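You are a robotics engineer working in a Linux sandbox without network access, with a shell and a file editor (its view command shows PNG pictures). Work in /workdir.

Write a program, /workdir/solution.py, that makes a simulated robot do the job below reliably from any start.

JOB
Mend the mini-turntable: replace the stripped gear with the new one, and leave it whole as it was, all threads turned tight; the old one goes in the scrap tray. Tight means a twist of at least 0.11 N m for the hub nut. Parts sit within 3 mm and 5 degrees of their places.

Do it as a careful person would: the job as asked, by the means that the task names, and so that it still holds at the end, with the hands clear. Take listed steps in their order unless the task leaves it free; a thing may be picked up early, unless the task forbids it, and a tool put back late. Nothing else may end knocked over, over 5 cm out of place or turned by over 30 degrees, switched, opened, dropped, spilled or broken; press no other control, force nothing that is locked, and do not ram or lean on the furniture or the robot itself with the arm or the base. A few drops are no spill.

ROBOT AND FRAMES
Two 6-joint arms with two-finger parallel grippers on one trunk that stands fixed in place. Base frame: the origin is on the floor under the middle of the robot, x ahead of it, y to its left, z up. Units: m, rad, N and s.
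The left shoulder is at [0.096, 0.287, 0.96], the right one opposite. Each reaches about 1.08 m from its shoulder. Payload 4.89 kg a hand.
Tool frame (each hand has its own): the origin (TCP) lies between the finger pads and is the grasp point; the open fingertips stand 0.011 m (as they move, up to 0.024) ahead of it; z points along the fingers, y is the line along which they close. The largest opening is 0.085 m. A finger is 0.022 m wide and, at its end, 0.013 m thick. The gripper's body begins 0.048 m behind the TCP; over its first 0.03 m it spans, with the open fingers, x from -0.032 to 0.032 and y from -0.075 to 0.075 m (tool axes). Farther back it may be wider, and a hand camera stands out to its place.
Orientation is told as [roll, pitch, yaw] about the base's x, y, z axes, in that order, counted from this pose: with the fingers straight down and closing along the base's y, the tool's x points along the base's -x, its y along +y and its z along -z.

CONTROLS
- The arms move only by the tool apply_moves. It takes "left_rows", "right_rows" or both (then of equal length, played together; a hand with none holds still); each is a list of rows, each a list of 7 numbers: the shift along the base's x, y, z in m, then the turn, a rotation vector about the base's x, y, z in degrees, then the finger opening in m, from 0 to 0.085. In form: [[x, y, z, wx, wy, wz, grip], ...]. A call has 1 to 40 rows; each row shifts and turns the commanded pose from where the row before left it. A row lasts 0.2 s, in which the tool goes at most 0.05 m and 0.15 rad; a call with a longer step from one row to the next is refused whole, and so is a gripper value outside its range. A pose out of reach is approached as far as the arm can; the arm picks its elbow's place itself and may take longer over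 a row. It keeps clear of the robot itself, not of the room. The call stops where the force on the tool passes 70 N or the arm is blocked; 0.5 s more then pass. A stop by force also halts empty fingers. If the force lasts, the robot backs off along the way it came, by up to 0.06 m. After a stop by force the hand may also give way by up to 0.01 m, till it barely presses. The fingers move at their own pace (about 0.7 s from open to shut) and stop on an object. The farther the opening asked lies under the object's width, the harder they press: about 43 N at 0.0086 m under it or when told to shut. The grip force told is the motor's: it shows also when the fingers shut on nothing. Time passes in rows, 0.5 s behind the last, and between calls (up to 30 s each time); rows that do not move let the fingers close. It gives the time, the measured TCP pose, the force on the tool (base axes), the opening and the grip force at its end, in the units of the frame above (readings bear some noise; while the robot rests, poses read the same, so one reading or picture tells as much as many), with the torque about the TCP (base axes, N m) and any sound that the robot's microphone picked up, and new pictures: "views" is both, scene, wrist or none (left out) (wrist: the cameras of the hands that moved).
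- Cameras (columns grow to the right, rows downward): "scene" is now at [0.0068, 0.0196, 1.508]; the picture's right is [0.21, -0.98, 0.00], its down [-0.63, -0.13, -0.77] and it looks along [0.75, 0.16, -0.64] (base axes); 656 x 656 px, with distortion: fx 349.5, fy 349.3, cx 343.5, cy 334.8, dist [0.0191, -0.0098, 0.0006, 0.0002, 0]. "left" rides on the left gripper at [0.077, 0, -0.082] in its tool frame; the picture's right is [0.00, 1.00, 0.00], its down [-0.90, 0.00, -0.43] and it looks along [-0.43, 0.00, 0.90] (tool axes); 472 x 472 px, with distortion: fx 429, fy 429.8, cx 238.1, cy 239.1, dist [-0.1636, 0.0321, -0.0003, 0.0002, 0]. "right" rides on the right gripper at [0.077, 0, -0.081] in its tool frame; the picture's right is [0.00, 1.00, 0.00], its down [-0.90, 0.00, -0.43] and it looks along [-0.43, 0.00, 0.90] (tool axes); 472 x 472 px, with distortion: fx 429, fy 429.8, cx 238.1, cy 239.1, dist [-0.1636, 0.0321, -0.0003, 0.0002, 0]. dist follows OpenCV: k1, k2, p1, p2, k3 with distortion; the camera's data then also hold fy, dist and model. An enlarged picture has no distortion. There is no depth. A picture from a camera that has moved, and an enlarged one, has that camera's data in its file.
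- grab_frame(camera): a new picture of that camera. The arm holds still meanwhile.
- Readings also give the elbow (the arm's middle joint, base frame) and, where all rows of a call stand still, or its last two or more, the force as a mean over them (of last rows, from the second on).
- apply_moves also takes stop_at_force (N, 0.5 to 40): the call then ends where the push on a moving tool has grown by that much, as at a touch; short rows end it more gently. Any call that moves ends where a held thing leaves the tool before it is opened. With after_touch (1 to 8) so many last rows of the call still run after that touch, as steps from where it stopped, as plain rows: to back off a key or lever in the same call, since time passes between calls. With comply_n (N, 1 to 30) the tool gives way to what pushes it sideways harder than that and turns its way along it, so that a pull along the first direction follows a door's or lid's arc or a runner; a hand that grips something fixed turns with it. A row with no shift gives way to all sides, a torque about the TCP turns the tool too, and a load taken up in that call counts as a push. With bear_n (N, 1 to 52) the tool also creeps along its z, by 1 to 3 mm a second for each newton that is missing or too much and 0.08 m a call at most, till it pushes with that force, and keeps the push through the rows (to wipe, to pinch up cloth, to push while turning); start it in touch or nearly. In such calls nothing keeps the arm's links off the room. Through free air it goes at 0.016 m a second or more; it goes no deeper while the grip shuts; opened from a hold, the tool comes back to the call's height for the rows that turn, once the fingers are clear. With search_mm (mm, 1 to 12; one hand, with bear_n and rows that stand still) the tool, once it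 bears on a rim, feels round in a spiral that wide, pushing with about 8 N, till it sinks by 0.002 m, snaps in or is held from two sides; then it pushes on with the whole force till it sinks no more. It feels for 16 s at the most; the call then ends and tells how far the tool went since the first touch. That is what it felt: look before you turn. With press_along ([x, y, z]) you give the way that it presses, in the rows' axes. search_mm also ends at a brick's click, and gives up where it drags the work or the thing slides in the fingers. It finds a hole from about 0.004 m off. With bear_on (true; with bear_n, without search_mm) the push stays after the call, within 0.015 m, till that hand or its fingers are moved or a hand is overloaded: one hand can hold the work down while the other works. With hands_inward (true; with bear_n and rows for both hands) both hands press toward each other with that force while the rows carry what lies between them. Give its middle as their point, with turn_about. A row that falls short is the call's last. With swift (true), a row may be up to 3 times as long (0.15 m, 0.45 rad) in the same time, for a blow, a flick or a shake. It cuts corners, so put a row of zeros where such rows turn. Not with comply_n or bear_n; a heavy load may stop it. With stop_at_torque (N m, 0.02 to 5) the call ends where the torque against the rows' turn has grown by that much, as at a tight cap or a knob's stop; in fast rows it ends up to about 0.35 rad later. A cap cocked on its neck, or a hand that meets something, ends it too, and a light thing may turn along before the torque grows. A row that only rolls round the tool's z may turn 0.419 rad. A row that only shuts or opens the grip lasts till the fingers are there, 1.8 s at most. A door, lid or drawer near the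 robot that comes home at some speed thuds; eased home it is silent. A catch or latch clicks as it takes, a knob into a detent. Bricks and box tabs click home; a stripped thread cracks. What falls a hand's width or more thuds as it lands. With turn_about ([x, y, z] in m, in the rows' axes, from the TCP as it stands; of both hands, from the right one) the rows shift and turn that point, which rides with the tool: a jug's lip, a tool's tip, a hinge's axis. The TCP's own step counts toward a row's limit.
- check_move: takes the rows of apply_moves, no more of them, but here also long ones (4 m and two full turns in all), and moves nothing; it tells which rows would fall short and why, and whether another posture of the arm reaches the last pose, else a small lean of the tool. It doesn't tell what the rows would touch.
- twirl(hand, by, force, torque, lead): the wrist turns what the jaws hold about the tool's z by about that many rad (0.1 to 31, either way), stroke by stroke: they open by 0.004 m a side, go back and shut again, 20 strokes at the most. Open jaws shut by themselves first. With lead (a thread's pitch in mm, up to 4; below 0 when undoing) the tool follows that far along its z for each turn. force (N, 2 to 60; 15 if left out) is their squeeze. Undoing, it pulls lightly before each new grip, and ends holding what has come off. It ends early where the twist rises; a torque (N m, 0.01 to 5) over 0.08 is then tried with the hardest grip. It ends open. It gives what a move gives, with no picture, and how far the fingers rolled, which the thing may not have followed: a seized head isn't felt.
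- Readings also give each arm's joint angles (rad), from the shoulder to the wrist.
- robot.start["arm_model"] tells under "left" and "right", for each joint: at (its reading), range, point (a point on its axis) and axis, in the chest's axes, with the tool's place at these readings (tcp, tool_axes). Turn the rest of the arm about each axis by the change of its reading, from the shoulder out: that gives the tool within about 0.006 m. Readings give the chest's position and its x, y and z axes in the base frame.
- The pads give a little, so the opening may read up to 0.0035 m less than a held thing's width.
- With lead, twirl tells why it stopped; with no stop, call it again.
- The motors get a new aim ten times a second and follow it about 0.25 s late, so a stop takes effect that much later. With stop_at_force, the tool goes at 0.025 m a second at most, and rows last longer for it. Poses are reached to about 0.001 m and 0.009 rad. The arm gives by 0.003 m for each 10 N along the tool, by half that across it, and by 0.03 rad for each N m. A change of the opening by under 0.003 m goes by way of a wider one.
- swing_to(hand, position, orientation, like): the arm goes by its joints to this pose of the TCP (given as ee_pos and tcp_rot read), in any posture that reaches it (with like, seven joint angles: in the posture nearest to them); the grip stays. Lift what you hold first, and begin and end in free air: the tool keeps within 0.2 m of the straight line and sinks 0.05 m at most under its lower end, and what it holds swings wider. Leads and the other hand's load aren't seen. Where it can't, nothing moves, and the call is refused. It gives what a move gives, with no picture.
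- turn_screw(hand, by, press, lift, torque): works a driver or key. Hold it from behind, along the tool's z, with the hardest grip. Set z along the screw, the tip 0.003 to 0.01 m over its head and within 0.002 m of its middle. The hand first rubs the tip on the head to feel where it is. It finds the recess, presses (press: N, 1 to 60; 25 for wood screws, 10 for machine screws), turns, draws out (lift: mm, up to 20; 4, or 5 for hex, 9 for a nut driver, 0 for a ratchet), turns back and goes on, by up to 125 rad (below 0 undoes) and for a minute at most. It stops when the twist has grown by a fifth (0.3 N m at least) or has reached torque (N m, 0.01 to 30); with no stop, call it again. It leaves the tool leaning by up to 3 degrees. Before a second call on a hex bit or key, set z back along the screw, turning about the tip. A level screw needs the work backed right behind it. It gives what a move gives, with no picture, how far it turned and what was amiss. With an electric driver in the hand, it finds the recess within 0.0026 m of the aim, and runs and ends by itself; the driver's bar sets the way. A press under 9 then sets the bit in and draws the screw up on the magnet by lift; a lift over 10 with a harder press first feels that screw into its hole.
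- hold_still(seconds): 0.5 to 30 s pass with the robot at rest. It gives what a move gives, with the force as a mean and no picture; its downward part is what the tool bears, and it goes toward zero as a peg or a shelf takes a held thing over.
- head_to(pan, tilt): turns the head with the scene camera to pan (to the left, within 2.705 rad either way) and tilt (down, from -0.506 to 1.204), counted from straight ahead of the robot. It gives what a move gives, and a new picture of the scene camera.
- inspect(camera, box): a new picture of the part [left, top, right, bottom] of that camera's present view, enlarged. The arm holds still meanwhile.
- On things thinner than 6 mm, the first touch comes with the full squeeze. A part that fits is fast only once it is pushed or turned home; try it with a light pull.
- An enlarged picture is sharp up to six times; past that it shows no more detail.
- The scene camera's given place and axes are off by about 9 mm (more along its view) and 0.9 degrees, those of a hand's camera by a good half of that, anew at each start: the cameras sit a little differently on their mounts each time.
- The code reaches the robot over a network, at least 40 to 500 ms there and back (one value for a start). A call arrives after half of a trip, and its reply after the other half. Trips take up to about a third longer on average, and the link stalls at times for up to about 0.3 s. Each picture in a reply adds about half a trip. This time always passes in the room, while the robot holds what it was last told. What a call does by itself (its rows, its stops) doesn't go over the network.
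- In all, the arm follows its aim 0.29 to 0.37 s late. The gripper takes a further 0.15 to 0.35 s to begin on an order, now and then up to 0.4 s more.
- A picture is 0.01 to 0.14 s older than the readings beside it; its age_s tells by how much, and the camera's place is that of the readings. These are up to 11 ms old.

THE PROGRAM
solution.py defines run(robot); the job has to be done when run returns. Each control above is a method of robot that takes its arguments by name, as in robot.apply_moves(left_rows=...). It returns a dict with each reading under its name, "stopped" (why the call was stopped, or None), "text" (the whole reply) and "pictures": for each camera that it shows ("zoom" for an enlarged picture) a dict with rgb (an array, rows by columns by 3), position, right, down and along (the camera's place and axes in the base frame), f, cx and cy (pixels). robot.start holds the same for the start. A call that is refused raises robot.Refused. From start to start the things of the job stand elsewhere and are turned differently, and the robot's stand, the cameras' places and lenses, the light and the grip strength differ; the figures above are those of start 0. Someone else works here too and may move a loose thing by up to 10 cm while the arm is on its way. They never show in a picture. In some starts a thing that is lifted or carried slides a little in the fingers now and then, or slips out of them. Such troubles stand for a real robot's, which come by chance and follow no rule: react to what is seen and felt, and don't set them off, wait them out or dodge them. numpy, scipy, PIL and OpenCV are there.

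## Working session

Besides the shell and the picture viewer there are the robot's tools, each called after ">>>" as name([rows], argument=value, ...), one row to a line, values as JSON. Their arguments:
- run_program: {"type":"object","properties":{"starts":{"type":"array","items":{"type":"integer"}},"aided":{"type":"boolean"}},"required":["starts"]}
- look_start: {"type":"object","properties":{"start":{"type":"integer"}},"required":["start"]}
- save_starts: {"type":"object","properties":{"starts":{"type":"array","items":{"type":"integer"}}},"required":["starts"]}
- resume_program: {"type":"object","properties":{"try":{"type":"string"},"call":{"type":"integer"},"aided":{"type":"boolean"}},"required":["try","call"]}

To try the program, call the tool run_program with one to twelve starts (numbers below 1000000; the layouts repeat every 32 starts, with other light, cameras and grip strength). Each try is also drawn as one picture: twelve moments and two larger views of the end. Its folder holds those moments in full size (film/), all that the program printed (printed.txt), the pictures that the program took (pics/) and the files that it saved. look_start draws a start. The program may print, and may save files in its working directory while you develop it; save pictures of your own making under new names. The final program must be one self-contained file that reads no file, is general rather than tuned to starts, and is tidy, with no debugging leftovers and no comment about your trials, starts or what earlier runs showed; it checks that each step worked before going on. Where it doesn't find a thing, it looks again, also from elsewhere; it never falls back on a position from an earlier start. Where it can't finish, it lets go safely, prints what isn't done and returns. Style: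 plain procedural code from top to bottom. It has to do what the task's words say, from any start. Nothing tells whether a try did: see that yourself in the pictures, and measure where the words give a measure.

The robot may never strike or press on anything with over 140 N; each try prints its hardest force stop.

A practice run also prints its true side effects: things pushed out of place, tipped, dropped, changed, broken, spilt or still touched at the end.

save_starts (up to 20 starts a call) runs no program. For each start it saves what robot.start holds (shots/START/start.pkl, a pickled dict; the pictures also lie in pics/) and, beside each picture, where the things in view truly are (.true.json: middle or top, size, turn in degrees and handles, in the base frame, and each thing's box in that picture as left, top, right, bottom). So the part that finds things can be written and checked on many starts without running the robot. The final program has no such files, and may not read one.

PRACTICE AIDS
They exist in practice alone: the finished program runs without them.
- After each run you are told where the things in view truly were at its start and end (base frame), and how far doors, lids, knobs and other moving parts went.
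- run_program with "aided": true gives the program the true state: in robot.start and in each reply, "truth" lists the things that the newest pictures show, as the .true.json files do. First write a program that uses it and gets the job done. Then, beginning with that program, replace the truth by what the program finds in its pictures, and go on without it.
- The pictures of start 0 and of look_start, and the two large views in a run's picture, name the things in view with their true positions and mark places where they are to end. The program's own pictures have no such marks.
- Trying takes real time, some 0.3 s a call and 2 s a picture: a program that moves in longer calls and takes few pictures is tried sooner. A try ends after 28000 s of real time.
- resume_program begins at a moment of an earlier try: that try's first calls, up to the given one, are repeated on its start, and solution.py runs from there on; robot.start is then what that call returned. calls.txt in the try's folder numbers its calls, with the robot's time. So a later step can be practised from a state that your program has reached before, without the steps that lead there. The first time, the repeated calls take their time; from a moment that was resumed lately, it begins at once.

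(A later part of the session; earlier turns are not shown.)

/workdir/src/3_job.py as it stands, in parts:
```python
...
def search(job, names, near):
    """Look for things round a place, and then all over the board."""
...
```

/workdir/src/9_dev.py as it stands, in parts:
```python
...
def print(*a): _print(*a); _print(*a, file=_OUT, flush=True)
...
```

```bash
cd /workdir && for s in 11 16 1; do echo == $s; sed -n '/shut.* w 40/,$p' runs/021_start$s/log.txt | grep -v apply_moves | cut -c1-330; done
```

```text
== 11
[58 287s]   shut left (760.0 87.4 846.0) yaw -15.0 tilt 0.2 w 40.9 31.8
[59 290s] X --- up; next 0 0 d 1.1 -0.4 41.4 yaw -0.0 tilt 0.0 [-1.0, 0.3, -0.7] [-0.03, 0.0, 0.0]
[62 296s] X felt d -1.2 1.6 14.1 yaw -0.0 tilt 0.0 [0.2, -0.4, 0.7] [0.02, -0.03, 0.02]
[63 300s] X searched d -0.2 1.1 0.0 yaw 0.0 tilt 0.4 [-0.8, -0.7, 0.6] [-0.03, -0.01, -0.03]
[63 300s]       TEXT ['the left tool went since the first touch: [0.0011, -0.0007, -0.014]', 'stopped in row 2 (left hand): it sank and bears again, or is held from two sides; the commanded pose is now the measured one']
[64 303s] X --- up; next 1.5 0 d 1.3 0.6 38.9 yaw 0.0 tilt 0.4 [-0.1, 0.3, -1.3] [0.0, 0.02, -0.03]
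[66 307s] X felt d 1.6 -0.1 14.2 yaw 0.0 tilt 0.4 [-0.3, 0.0, -0.1] [0.02, -0.02, 0.02]
[67 313s] X searched d -0.3 0.3 0.0 yaw 0.0 tilt 0.3 [1.0, 0.6, 1.2] [0.0, 0.0, 0.02]
[67 313s]       TEXT ['the left tool went since the first touch: [-0.0017, 0.0007, -0.014]', 'stopped in row 2 (left hand): it sank and bears again, or is held from two sides; the commanded pose is now the measured one']
[68 316s] X --- up; next 0 8 d 0.4 0.3 39.4 yaw -0.0 tilt 0.3 [-0.3, 0.9, -1.7] [-0.01, 0.0, -0.02]
[70 321s] X felt d 0.4 0.4 7.1 yaw 7.9 tilt 0.3 [-0.9, 0.3, -0.4] [0.01, -0.01, 0.02]
[71 325s] X turned d 0.2 0.3 7.0 yaw 40.0 tilt 0.3 [1.2, 3.1, 5.3] [0.05, 0.05, -0.01]
[71 325s]       TEXT []
[72 329s] X turned d -0.1 0.0 6.9 yaw 8.0 tilt 0.4 [-0.4, 1.7, 2.6] [0.02, -0.02, -0.02]
[72 329s]       TEXT []
[73 333s] X turned d 0.1 -0.1 6.9 yaw -24.1 tilt 0.3 [0.1, 0.9, 2.7] [0.07, -0.01, 0.03]
[73 333s]       TEXT []
[74 337s] X turned d 0.4 0.1 6.9 yaw 7.9 tilt 0.4 [-0.6, 0.2, 2.7] [0.06, -0.01, -0.03]
[74 337s]       TEXT []
[75 341s] X turned d 0.3 0.1 6.9 yaw 40.1 tilt 0.3 [-0.2, 0.1, 3.7] [0.0, 0.04, -0.01]
[75 341s]       TEXT []
[76 345s] X turned d -0.1 0.0 6.9 yaw 7.9 tilt 0.3 [-0.4, -0.3, 2.5] [0.03, 0.01, -0.02]
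[76 345s]       TEXT []
[77 349s] X turned d 0.1 0.0 6.9 yaw -24.1 tilt 0.4 [-0.7, -0.3, 2.2] [0.07, -0.07, 0.02]
[77 349s]       TEXT []
[78 353s] X turned d 0.4 0.0 0.0 yaw 8.0 tilt 0.3 [-0.8, 2.3, 2.3] [0.05, 0.01, -0.02]
[78 353s]       TEXT []
[79 356s] X --- up; next -1.0 -20 d 0.9 0.4 36.9 yaw 8.0 tilt 0.2 [0.8, 0.4, -1.5] [0.0, 0.0, -0.03]
[82 363s] X felt d -1.2 0.8 14.1 yaw -20.4 tilt 0.4 [0.7, -0.1, 0.5] [-0.02, -0.02, -0.01]
[83 366s] X searched d -0.3 0.4 7.1 yaw -20.4 tilt 0.3 [-0.5, -0.1, 0.4] [0.01, 0.02, 0.04]
[83 366s]       TEXT ['the left tool went since the first touch: [0.0013, 0.0, -0.007]', 'stopped in row 2 (left hand): it sank and bears again, or is held from two sides; the commanded pose is now the measured one']
[84 370s] X turned d -0.1 0.1 7.0 yaw 11.6 tilt 0.4 [-0.1, -0.6, 2.6] [0.0, 0.05, -0.04]
[84 370s]       TEXT []
[85 374s] X turned d 0.2 -0.1 7.0 yaw -20.5 tilt 0.5 [-0.4, -0.7, 2.7] [0.02, 0.0, 0.02]
[85 374s]       TEXT []
[86 378s] X turned d 0.0 -0.2 7.0 yaw -52.3 tilt 0.4 [0.3, 0.5, 3.4] [-0.01, 0.03, 0.05]
[86 378s]       TEXT []
[87 382s] X turned d -0.2 0.1 7.0 yaw -20.6 tilt 0.3 [0.1, -0.1, 2.0] [-0.03, 0.01, 0.0]
[87 382s]       TEXT []
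[88 386s] X turned d 0.4 -0.1 7.0 yaw 11.5 tilt 0.2 [0.5, -0.6, 2.7] [-0.02, -0.02, 0.0]
[88 386s]       TEXT []
[89 390s] X turned d 0.3 0.0 -0.1 yaw -20.2 tilt 0.4 [0.4, -0.3, 1.1] [0.02, 0.1, -0.02]
[89 390s]       TEXT []
[90 393s] X --- up; next 0 0 d 1.3 1.0 39.1 yaw -20.5 tilt 0.4 [0.0, 0.4, -0.4] [0.03, 0.01, 0.01]
[92 398s] X felt d -1.4 -0.2 14.0 yaw -0.3 tilt 0.3 [1.0, -0.2, 0.7] [-0.01, 0.02, 0.01]
[93 402s] X searched d -0.4 0.5 6.9 yaw -0.3 tilt 0.3 [-0.5, 0.4, 1.1] [0.03, -0.01, 0.01]
[93 402s]       TEXT ['the left tool went since the first touch: [0.0009, 0.0006, -0.007]', 'stopped in row 2 (left hand): it sank and bears again, or is held from two sides; the commanded pose is now the measured one']
[94 406s] X turned d -0.3 0.5 6.9 yaw 31.8 tilt 0.3 [0.8, 1.0, 3.6] [0.0, 0.0, 0.01]
[94 406s]       TEXT []
[95 409s] X turned d -0.3 0.4 6.9 yaw -0.1 tilt 0.2 [0.1, 0.1, 2.4] [0.02, 0.01, 0.0]
[95 409s]       TEXT []
[96 413s] X turned d 0.3 0.0 -0.1 yaw -32.1 tilt 0.3 [-0.7, 0.0, 2.8] [0.03, 0.01, 0.06]
[96 413s]       TEXT []
real 488 s, cpu 17 s, calls 96
== 16
[56 295s]   shut right (599.2 -375.7 845.7) yaw -0.6 tilt 0.2 w 40.8 27.1
[57 297s] X --- up; next 0 0 d 0.2 1.4 40.7 yaw 0.0 tilt 0.2 [-0.6, -0.2, -0.2] [0.01, -0.02, -0.02]
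[59 304s] X felt d -0.1 0.1 0.0 yaw -0.4 tilt 0.5 [0.3, 0.2, 1.5] [0.03, -0.01, -0.04]
[60 306s] X --- up; next 1.5 0 d 0.2 -0.2 39.1 yaw -0.4 tilt 0.6 [0.0, -0.7, -1.6] [-0.04, 0.03, 0.03]
[62 311s] X felt d 1.4 0.1 14.2 yaw -0.4 tilt 0.6 [-0.1, -0.2, -0.4] [0.0, 0.03, 0.01]
[63 317s] X searched d -0.1 0.8 0.0 yaw -0.4 tilt 0.4 [0.1, -0.2, 0.8] [-0.02, 0.01, 0.0]
[63 317s]       TEXT ['the right tool went since the first touch: [-0.0016, 0.0007, -0.014]', 'stopped in row 2 (right hand): it sank and bears again, or is held from two sides; the commanded pose is now the measured one']
[64 320s] X --- up; next 0 8 d -0.4 0.7 39.2 yaw -0.4 tilt 0.5 [0.3, -0.1, -0.8] [0.0, 0.02, 0.0]
[66 325s] X felt d 0.2 -0.1 7.2 yaw 8.0 tilt 0.4 [-0.2, 0.7, 0.8] [-0.01, 0.03, -0.02]
[67 329s] X turned d 0.6 0.0 7.2 yaw 39.9 tilt 0.4 [1.2, -0.2, 2.7] [0.02, 0.05, -0.02]
[67 329s]       TEXT []
[68 333s] X turned d -0.1 -0.2 7.1 yaw 8.3 tilt 0.4 [-0.9, 0.4, 0.2] [0.03, 0.0, -0.02]
[68 333s]       TEXT []
[69 337s] X turned d -0.1 0.2 7.1 yaw -23.8 tilt 0.4 [-0.8, 1.1, 2.9] [0.05, -0.04, -0.02]
[69 337s]       TEXT []
[70 341s] X turned d 0.2 -0.1 7.1 yaw 7.8 tilt 0.4 [-0.2, 0.4, 3.0] [0.07, 0.02, -0.02]
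[70 341s]       TEXT []
[71 346s] X turned d 0.6 -0.2 7.1 yaw 40.1 tilt 0.4 [-0.2, 0.0, 3.2] [0.04, 0.02, -0.04]
[71 346s]       TEXT []
[72 350s] X turned d 0.0 -0.2 7.1 yaw 8.1 tilt 0.4 [-1.3, 0.5, 2.6] [0.0, 0.0, -0.02]
[72 350s]       TEXT []
[73 354s] X turned d 0.0 0.3 7.1 yaw -23.7 tilt 0.2 [0.2, 0.0, 2.2] [0.08, -0.01, 0.0]
[73 354s]       TEXT []
[74 358s] X turned d 0.3 -0.2 7.1 yaw 8.0 tilt 0.2 [0.8, 0.4, 3.4] [0.06, 0.0, 0.01]
[74 358s]       TEXT []
[75 362s] X turned d 0.5 -0.1 7.1 yaw 39.9 tilt 0.4 [0.8, 0.4, 2.6] [0.01, 0.02, -0.04]
[75 362s]       TEXT []
[76 366s] X turned d 0.0 0.0 7.1 yaw 8.1 tilt 0.3 [-0.5, 0.8, 2.3] [0.06, 0.03, 0.02]
[76 366s]       TEXT []
[77 370s] X turned d -0.1 0.4 7.1 yaw -24.1 tilt 0.3 [-0.7, 0.0, 2.6] [0.03, -0.01, 0.0]
[77 370s]       TEXT []
[78 374s] X turned d 0.4 0.0 7.1 yaw 8.0 tilt 0.3 [-0.1, -0.1, 2.9] [0.06, 0.02, -0.01]
[78 374s]       TEXT []
real 422 s, cpu 14 s, calls 78
== 1
[53 295s]   shut left (794.9 123.2 844.5) yaw -14.7 tilt 0.2 w 40.5 34.3
[54 298s] X --- up; next 0 0 d -0.3 0.3 39.7 yaw 0.0 tilt 0.2 [-1.2, 0.8, -1.5] [0.02, -0.03, 0.0]
[56 305s] X felt d 0.2 0.3 -0.1 yaw 0.0 tilt 0.2 [0.5, -0.2, 0.1] [-0.01, 0.02, -0.03]
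[57 308s] X --- up; next 1.5 0 d 0.1 0.8 40.6 yaw 0.0 tilt 0.2 [0.1, 0.3, -2.4] [0.0, 0.01, 0.01]
[59 314s] X felt d 1.4 -0.5 14.0 yaw 0.0 tilt 0.2 [0.5, 0.1, 0.1] [-0.01, 0.0, -0.01]
[60 319s] X searched d 0.0 0.6 0.0 yaw -0.0 tilt 0.3 [-0.7, 0.5, 1.2] [-0.01, 0.0, 0.04]
[60 319s]       TEXT ['the left tool went since the first touch: [-0.0016, 0.0011, -0.0141]', 'stopped in row 2 (left hand): it sank and bears again, or is held from two sides; the commanded pose is now the measured one']
[61 322s] X --- up; next 0 8 d 0.1 1.3 39.4 yaw -0.0 tilt 0.3 [-0.6, -0.1, -1.9] [0.03, -0.01, -0.01]
[63 328s] X felt d 0.4 0.2 7.0 yaw 7.9 tilt 0.3 [-0.5, 0.3, 0.4] [0.02, 0.01, 0.03]
[64 333s] X turned d 0.4 0.2 6.9 yaw 39.9 tilt 0.4 [-0.4, 0.7, 2.4] [-0.02, -0.01, 0.0]
[64 333s]       TEXT []
[65 337s] X turned d 0.1 0.3 6.9 yaw 8.3 tilt 0.4 [-0.3, 0.2, 2.3] [0.05, -0.03, -0.01]
[65 337s]       TEXT []
[66 341s] X turned d 0.2 0.6 6.9 yaw -23.8 tilt 0.3 [-0.8, 0.4, 3.6] [0.06, 0.01, 0.01]
[66 341s]       TEXT []
[67 345s] X turned d 0.2 0.1 -0.1 yaw 7.8 tilt 0.3 [-0.3, 0.4, 2.2] [-0.03, 0.03, -0.03]
[67 345s]       TEXT []
[68 348s] X --- up; next -1.0 -20 d -0.2 0.1 38.4 yaw 7.8 tilt 0.4 [0.7, 1.2, -2.5] [0.02, -0.02, -0.02]
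[70 355s] X felt d -0.2 0.4 9.1 yaw -19.8 tilt 0.0 [0.3, -0.5, 0.9] [0.01, 0.0, 0.01]
[71 362s] X searched d 0.2 1.8 9.1 yaw -19.9 tilt 0.4 [0.8, -1.3, 0.1] [0.02, 0.06, 0.03]
[71 362s]       TEXT ['the left tool went since the first touch: [0.0003, 0.0014, 0.0]', 'stopped in row 2 (left hand): it sank and bears again, or is held from two sides; the commanded pose is now the measured one']
[72 369s] X searched d -0.3 1.2 9.0 yaw -19.8 tilt 0.6 [1.6, -0.1, 0.4] [0.01, 0.0, 0.01]
[72 369s]       TEXT ['the left tool went since the first touch: [-0.0007, -0.0004, 0.0001]', 'stopped in row 2 (left hand): it sank and bears again, or is held from two sides; the commanded pose is now the measured one']
[73 378s] X searched d -0.4 0.7 8.9 yaw -19.8 tilt 0.9 [0.9, -0.2, 0.2] [-0.02, 0.02, 0.02]
[73 378s]       TEXT ['the left tool went since the first touch: [-0.0001, -0.0005, 0.0]', 'stopped in row 2 (left hand): it sank and bears again, or is held from two sides; the commanded pose is now the measured one']
real 433 s, cpu 15 s, calls 73
```

```bash
cd /workdir && cat > stat_ins.py <<'EOF'
import re,sys,glob
foot={'new gear':(25,36),'bridge':(36,21),'ring':(42,21),'platter':(49.8,30),'nut':(78,26)}
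for f in sorted(sum([glob.glob(a+'/log.txt') for a in sys.argv[1:]],[])):
    cur=None;out=[]
    for l in open(f):
        m=re.search(r'CARRY (.*) (spindle|board|tray)',l)
        if m:
            cur=m.group(1) if m.group(2)=='spindle' else None
            if cur: out.append([cur])
        elif 'TIGHTEN' in l: cur=None
        elif cur and 'apply_moves' in l and 'w 0' not in l:
            z=float(re.search(r'\(\S+ \S+ (\S+)\)',l).group(1))
            out[-1].append(('' if 'TOUCH' in l else 's')+'%.0f'%(z-765.3-sum(foot[cur])))
    print(f.split('/')[1], ' | '.join(o[0]+' '+' '.join(o[1:9])+(' +%d'%(len(o)-9) if len(o)>9 else '') for o in out))
EOF
python3 stat_ins.py 'runs/020_*' 'runs/018_*'; for s in 11 16; do grep -n "confirm new gear\|confirm old gear\|confirm platter" runs/020_start$s/log.txt | cut -c1-200 | head -8; done
```

```text
020_start10 new gear -23 -0 | bridge  | ring -0 | platter 14 12 | nut 
020_start11 new gear -24 8 | bridge -1 | ring 14 14 14 14 -0 | platter 14 7 7 7 7 7 7 7 +43 | nut 2
020_start16 new gear  | bridge 9 8 8 8 9 10 10 9 +3 | ring 0 | platter -47 -47 6 6 6 6 6 6 +182 | nut 5 5 5 5 5 5 4 5 +10
020_start18 new gear 48 48 48 48 47 48 48 46 | bridge 11 11 9 11 10 11 12 10 +7 | ring  | platter 14 15 14 8 8 8 9 9 | nut 2
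020_start2 new gear 46 46 45 40 37 37 -1 | bridge 0 | ring 16 16 | platter 7 0 | nut 8 2
020_start21 new gear 48 48 48 48 48 48 48 48 +7 | bridge  | ring -1 | platter  | nut 0
020_start24 new gear 46 45 46 46 46 46 46 36 +3 | bridge 11 11 11 11 11 11 11 11 +3 | ring -1 | platter 27 28 28 28 28 28 28 27 +44 | nut 3 1 1 1 1 1 1 1 +44
020_start3 
020_start5 
020_start6 new gear 0 | bridge  | ring  | platter  | nut s36
020_start7 new gear 47 31 20 1 | bridge 
020_start8 new gear 50 47 47 47 47 47 46 47 +12 | bridge 10 10 10 -0 | ring 14 14 -0 | platter 14 16 14 14 15 14 15 14 +1 | nut -2
18:[53 276s]   confirm platter True (760.0 88.0 815.5) yaw -45.1 tilt 0.0 q[0.91]  TRUE [0.76, 0.088] foot 0.815 yaw -45.0 tilt 0
23:[73 307s]   confirm platter True (526.1 208.4 765.7) yaw -45.0 tilt 0.0 q[0.94]  TRUE [0.526, 0.209] foot 0.765 yaw -45.0 tilt 0
44:[120 384s]   confirm old gear True (759.8 87.3 790.7) yaw -45.0 tilt 0.0 q[0.48]  TRUE [0.759, 0.087] foot 0.79 yaw -45.0 tilt 0
50:[140 416s]   confirm old gear True (667.8 -3.4 765.7) yaw -44.9 tilt 0.0 q[0.63]  TRUE [0.667, -0.004] foot 0.765 yaw -45.0 tilt 0
51:[143 422s]   confirm old gear True (668.0 -3.5 765.7) yaw -45.0 tilt 0.0 q[0.65]  TRUE [0.667, -0.004] foot 0.765 yaw -45.0 tilt 0
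57:[159 448s]   confirm old gear True (818.5 -87.9 769.7) yaw 42.7 tilt 0.0 q[0.67]  TRUE [0.819, -0.089] foot 0.769 yaw 43.0 tilt 0
59:[163 460s]   confirm new gear True (880.2 17.6 765.7) yaw -66.6 tilt 0.0 q[0.66]  TRUE [0.88, 0.017] foot 0.765 yaw 113.0 tilt 0
65:[181 487s]   confirm new gear True (666.5 -2.9 765.7) yaw -45.2 tilt 0.0 q[0.68]  TRUE [0.667, -0.003] foot 0.765 yaw 135.0 tilt 0
19:[55 291s]   confirm platter True (599.7 -374.8 814.7) yaw -89.8 tilt 0.0 q[0.83]  TRUE [0.6, -0.375] foot 0.815 yaw -90.0 tilt 0
25:[69 316s]   confirm platter True (518.5 -125.7 764.9) yaw -89.7 tilt 0.0 q[0.9]  TRUE [0.519, -0.126] foot 0.765 yaw -90.0 tilt 0
46:[111 389s]   confirm old gear True (599.8 -374.3 789.9) yaw -90.8 tilt 0.0 q[0.4]  TRUE [0.599, -0.374] foot 0.79 yaw -91.0 tilt 0
53:[129 420s]   confirm old gear True (612.3 -527.7 768.9) yaw -170.1 tilt 0.0 q[0.69]  TRUE [0.612, -0.526] foot 0.769 yaw -170.0 tilt 0
55:[131 424s]   confirm new gear True (457.9 -487.4 764.9) yaw -96.7 tilt 0.0 q[0.62]  TRUE [0.458, -0.487] foot 0.765 yaw -157.0 tilt 0
57:[140 438s]   confirm new gear False (516.6 -551.7 764.9) yaw -125.4 tilt 0.0 q[0.0, 0.57]  TRUE [0.517, -0.552] foot 0.765 yaw -156.0 tilt 0
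58:[143 443s]   confirm new gear False (516.8 -551.5 764.9) yaw -96.3 tilt 0.0 q[0.62]  TRUE [0.517, -0.552] foot 0.765 yaw -156.0 tilt 0
59:[145 445s]   confirm new gear True (516.6 -551.8 764.9) yaw -96.1 tilt 0.0 q[0.63]  TRUE [0.517, -0.552] foot 0.765 yaw -156.0 tilt 0
```

```bash
cd /workdir && grep -n "confirm old gear\|confirm ring\|confirm bridge\|confirm nut\|confirm new" runs/020_start10/log.txt | cut -c1-150; ls runs/020_start10/cam_*.png | tr '\n' ' ' | sed 's/runs.020_start10.//g'; cat mont.py
```

```text
7:[24 46s]   confirm nut True (795.6 123.6 837.0) yaw -45.0 tilt 0.0 q[0.89]  TRUE [0.796, 0.124] foot 0.837 yaw -45.0 tilt 0
17:[44 266s]   confirm nut True (630.3 113.0 765.0) yaw -44.7 tilt 0.0 q[0.88]  TRUE [0.63, 0.113] foot 0.765 yaw 175.0 tilt 0
28:[62 297s]   confirm ring True (795.4 123.6 807.0) yaw -45.0 tilt 0.0 q[0.8]  TRUE [0.795, 0.124] foot 0.807 yaw -45.0 tilt 0
33:[77 323s]   confirm ring True (647.6 356.9 765.0) yaw -45.1 tilt 0.0 q[0.88]  TRUE [0.648, 0.357] foot 0.765 yaw -45.0 tilt 0
36:[79 327s]   confirm bridge True (795.6 123.6 801.0) yaw -45.1 tilt 0.0 q[0.88]  TRUE [0.795, 0.124] foot 0.801 yaw -45.0 tilt 0
41:[93 354s]   confirm bridge True (716.5 273.0 765.0) yaw -44.8 tilt 0.0 q[0.77]  TRUE [0.716, 0.273] foot 0.765 yaw -45.0 tilt 0
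44:[95 358s]   confirm old gear True (795.4 123.6 790.0) yaw -44.7 tilt 0.0 q[0.5]  TRUE [0.794, 0.122] foot 0.79 yaw -45.0 tilt 0
49:[109 383s]   confirm old gear True (703.7 31.4 765.0) yaw -44.1 tilt 0.0 q[0.63]  TRUE [0.703, 0.03] foot 0.765 yaw -44.0 tilt 0
50:[111 400s]   confirm old gear True (703.5 31.5 765.0) yaw -44.2 tilt 0.0 q[0.63]  TRUE [0.703, 0.03] foot 0.765 yaw -44.0 tilt 0
56:[128 436s]   confirm old gear True (989.7 -69.0 769.0) yaw -135.1 tilt 0.0 q[0.66]  TRUE [0.989, -0.068] foot 0.769 yaw -135.0 tilt 0
58:[132 449s]   confirm new gear True (839.0 -107.0 765.0) yaw -17.0 tilt 0.0 q[0.64]  TRUE [0.839, -0.107] foot 0.765 yaw -137.0 tilt 0
64:[146 473s]   confirm new gear True (703.5 30.8 765.0) yaw -45.2 tilt 0.0 q[0.69]  TRUE [0.703, 0.031] foot 0.765 yaw -165.0 tilt 0
65:[148 476s]   confirm new gear True (703.5 30.6 765.0) yaw -45.1 tilt 0.0 q[0.66]  TRUE [0.703, 0.031] foot 0.765 yaw -165.0 tilt 0
73:[161 503s]   confirm new gear True (795.6 123.2 790.0) yaw -45.1 tilt 0.0 q[0.61]  TRUE [0.796, 0.123] foot 0.79 yaw -165.0 tilt 0
75:[163 505s]   confirm bridge True (716.0 272.9 765.0) yaw -45.0 tilt 0.0 q[0.78]  TRUE [0.716, 0.273] foot 0.765 yaw -45.0 tilt 0
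82:[176 532s]   confirm bridge True (795.5 123.3 801.0) yaw -45.3 tilt 0.0 q[0.88]  TRUE [0.796, 0.123] foot 0.801 yaw -45.0 tilt 0
84:[178 536s]   confirm ring True (648.0 357.2 765.0) yaw -45.1 tilt 0.0 q[0.88]  TRUE [0.648, 0.357] foot 0.765 yaw -45.0 tilt 0
92:[191 562s]   confirm ring True (795.5 123.8 807.0) yaw -45.4 tilt 0.0 q[0.83]  TRUE [0.795, 0.124] foot 0.807 yaw -45.0 tilt 0
104:[214 601s]   confirm nut True (630.5 113.0 765.0) yaw -44.7 tilt 0.0 q[0.92]  TRUE [0.63, 0.113] foot 0.765 yaw 175.0 tilt 0
111:[227 622s]   confirm nut True (796.1 123.3 842.3) yaw -45.0 tilt 0.0 q[0.88]  TRUE [0.795, 0.124] foot 0.843 yaw 174.0 tilt 0
114:[229 624s]   confirm nut True (795.9 123.3 842.1) yaw -45.0 tilt 0.0 q[0.88]  TRUE [0.795, 0.124] foot 0.843 yaw 174.0 tilt 0
119:[240 797s]   confirm nut True (795.7 123.6 837.0) yaw -45.0 tilt 0.0 q[0.88]  TRUE [0.795, 0.124] foot 0.837 yaw 179.0 tilt 0
cam_005.png cam_007.png cam_009.png cam_011.png cam_013.png cam_015.png cam_017.png cam_019.png cam_022.png cam_024.png cam_037.png cam_044.png cam_046.png cam_053.png cam_060.png cam_062.png cam_070.png cam_077.png cam_079.png cam_086.png cam_093.png cam_095.png cam_102.png cam_109.png cam_111.png cam_121.png cam_128.png cam_132.png cam_139.png cam_146.png cam_148.png cam_155.png cam_161.png cam_163.png cam_170.png cam_176.png cam_178.png cam_185.png cam_191.png cam_194.png cam_201.png cam_212.png cam_214.png cam_221.png cam_227.png cam_229.png cam_240.png import cv2,sys,numpy as np
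def mont(files,out,cols=3,size=None):
    ims=[cv2.imread(x) if isinstance(x,str) else x for x in files]
    if size is None: size=max(i.shape[0] for i in ims)
    ims=[cv2.resize(i,(size,size),interpolation=cv2.INTER_AREA if i.shape[0]>size else cv2.INTER_CUBIC) for i in ims]
    for i,x in zip(ims,files):
        if isinstance(x,str): cv2.putText(i,x.split('/')[-1][:-4],(5,15),0,0.5,(0,0,255),1)
    while len(ims)%cols: ims.append(np.zeros_like(ims[0]))
    cv2.imwrite(out,np.vstack([np.hstack(ims[j:j+cols]) for j in range(0,len(ims),cols)]))
if __name__=='__main__':
    mont(sys.argv[4:],sys.argv[1],int(sys.argv[2]),int(sys.argv[3]))
```

```bash
cd /workdir && d=runs/020_start10; python3 mont.py v/m.png 3 400 $d/cam_022.png $d/cam_044.png $d/cam_079.png $d/cam_095.png $d/cam_155.png $d/cam_121.png
```

```text
(no output)
```

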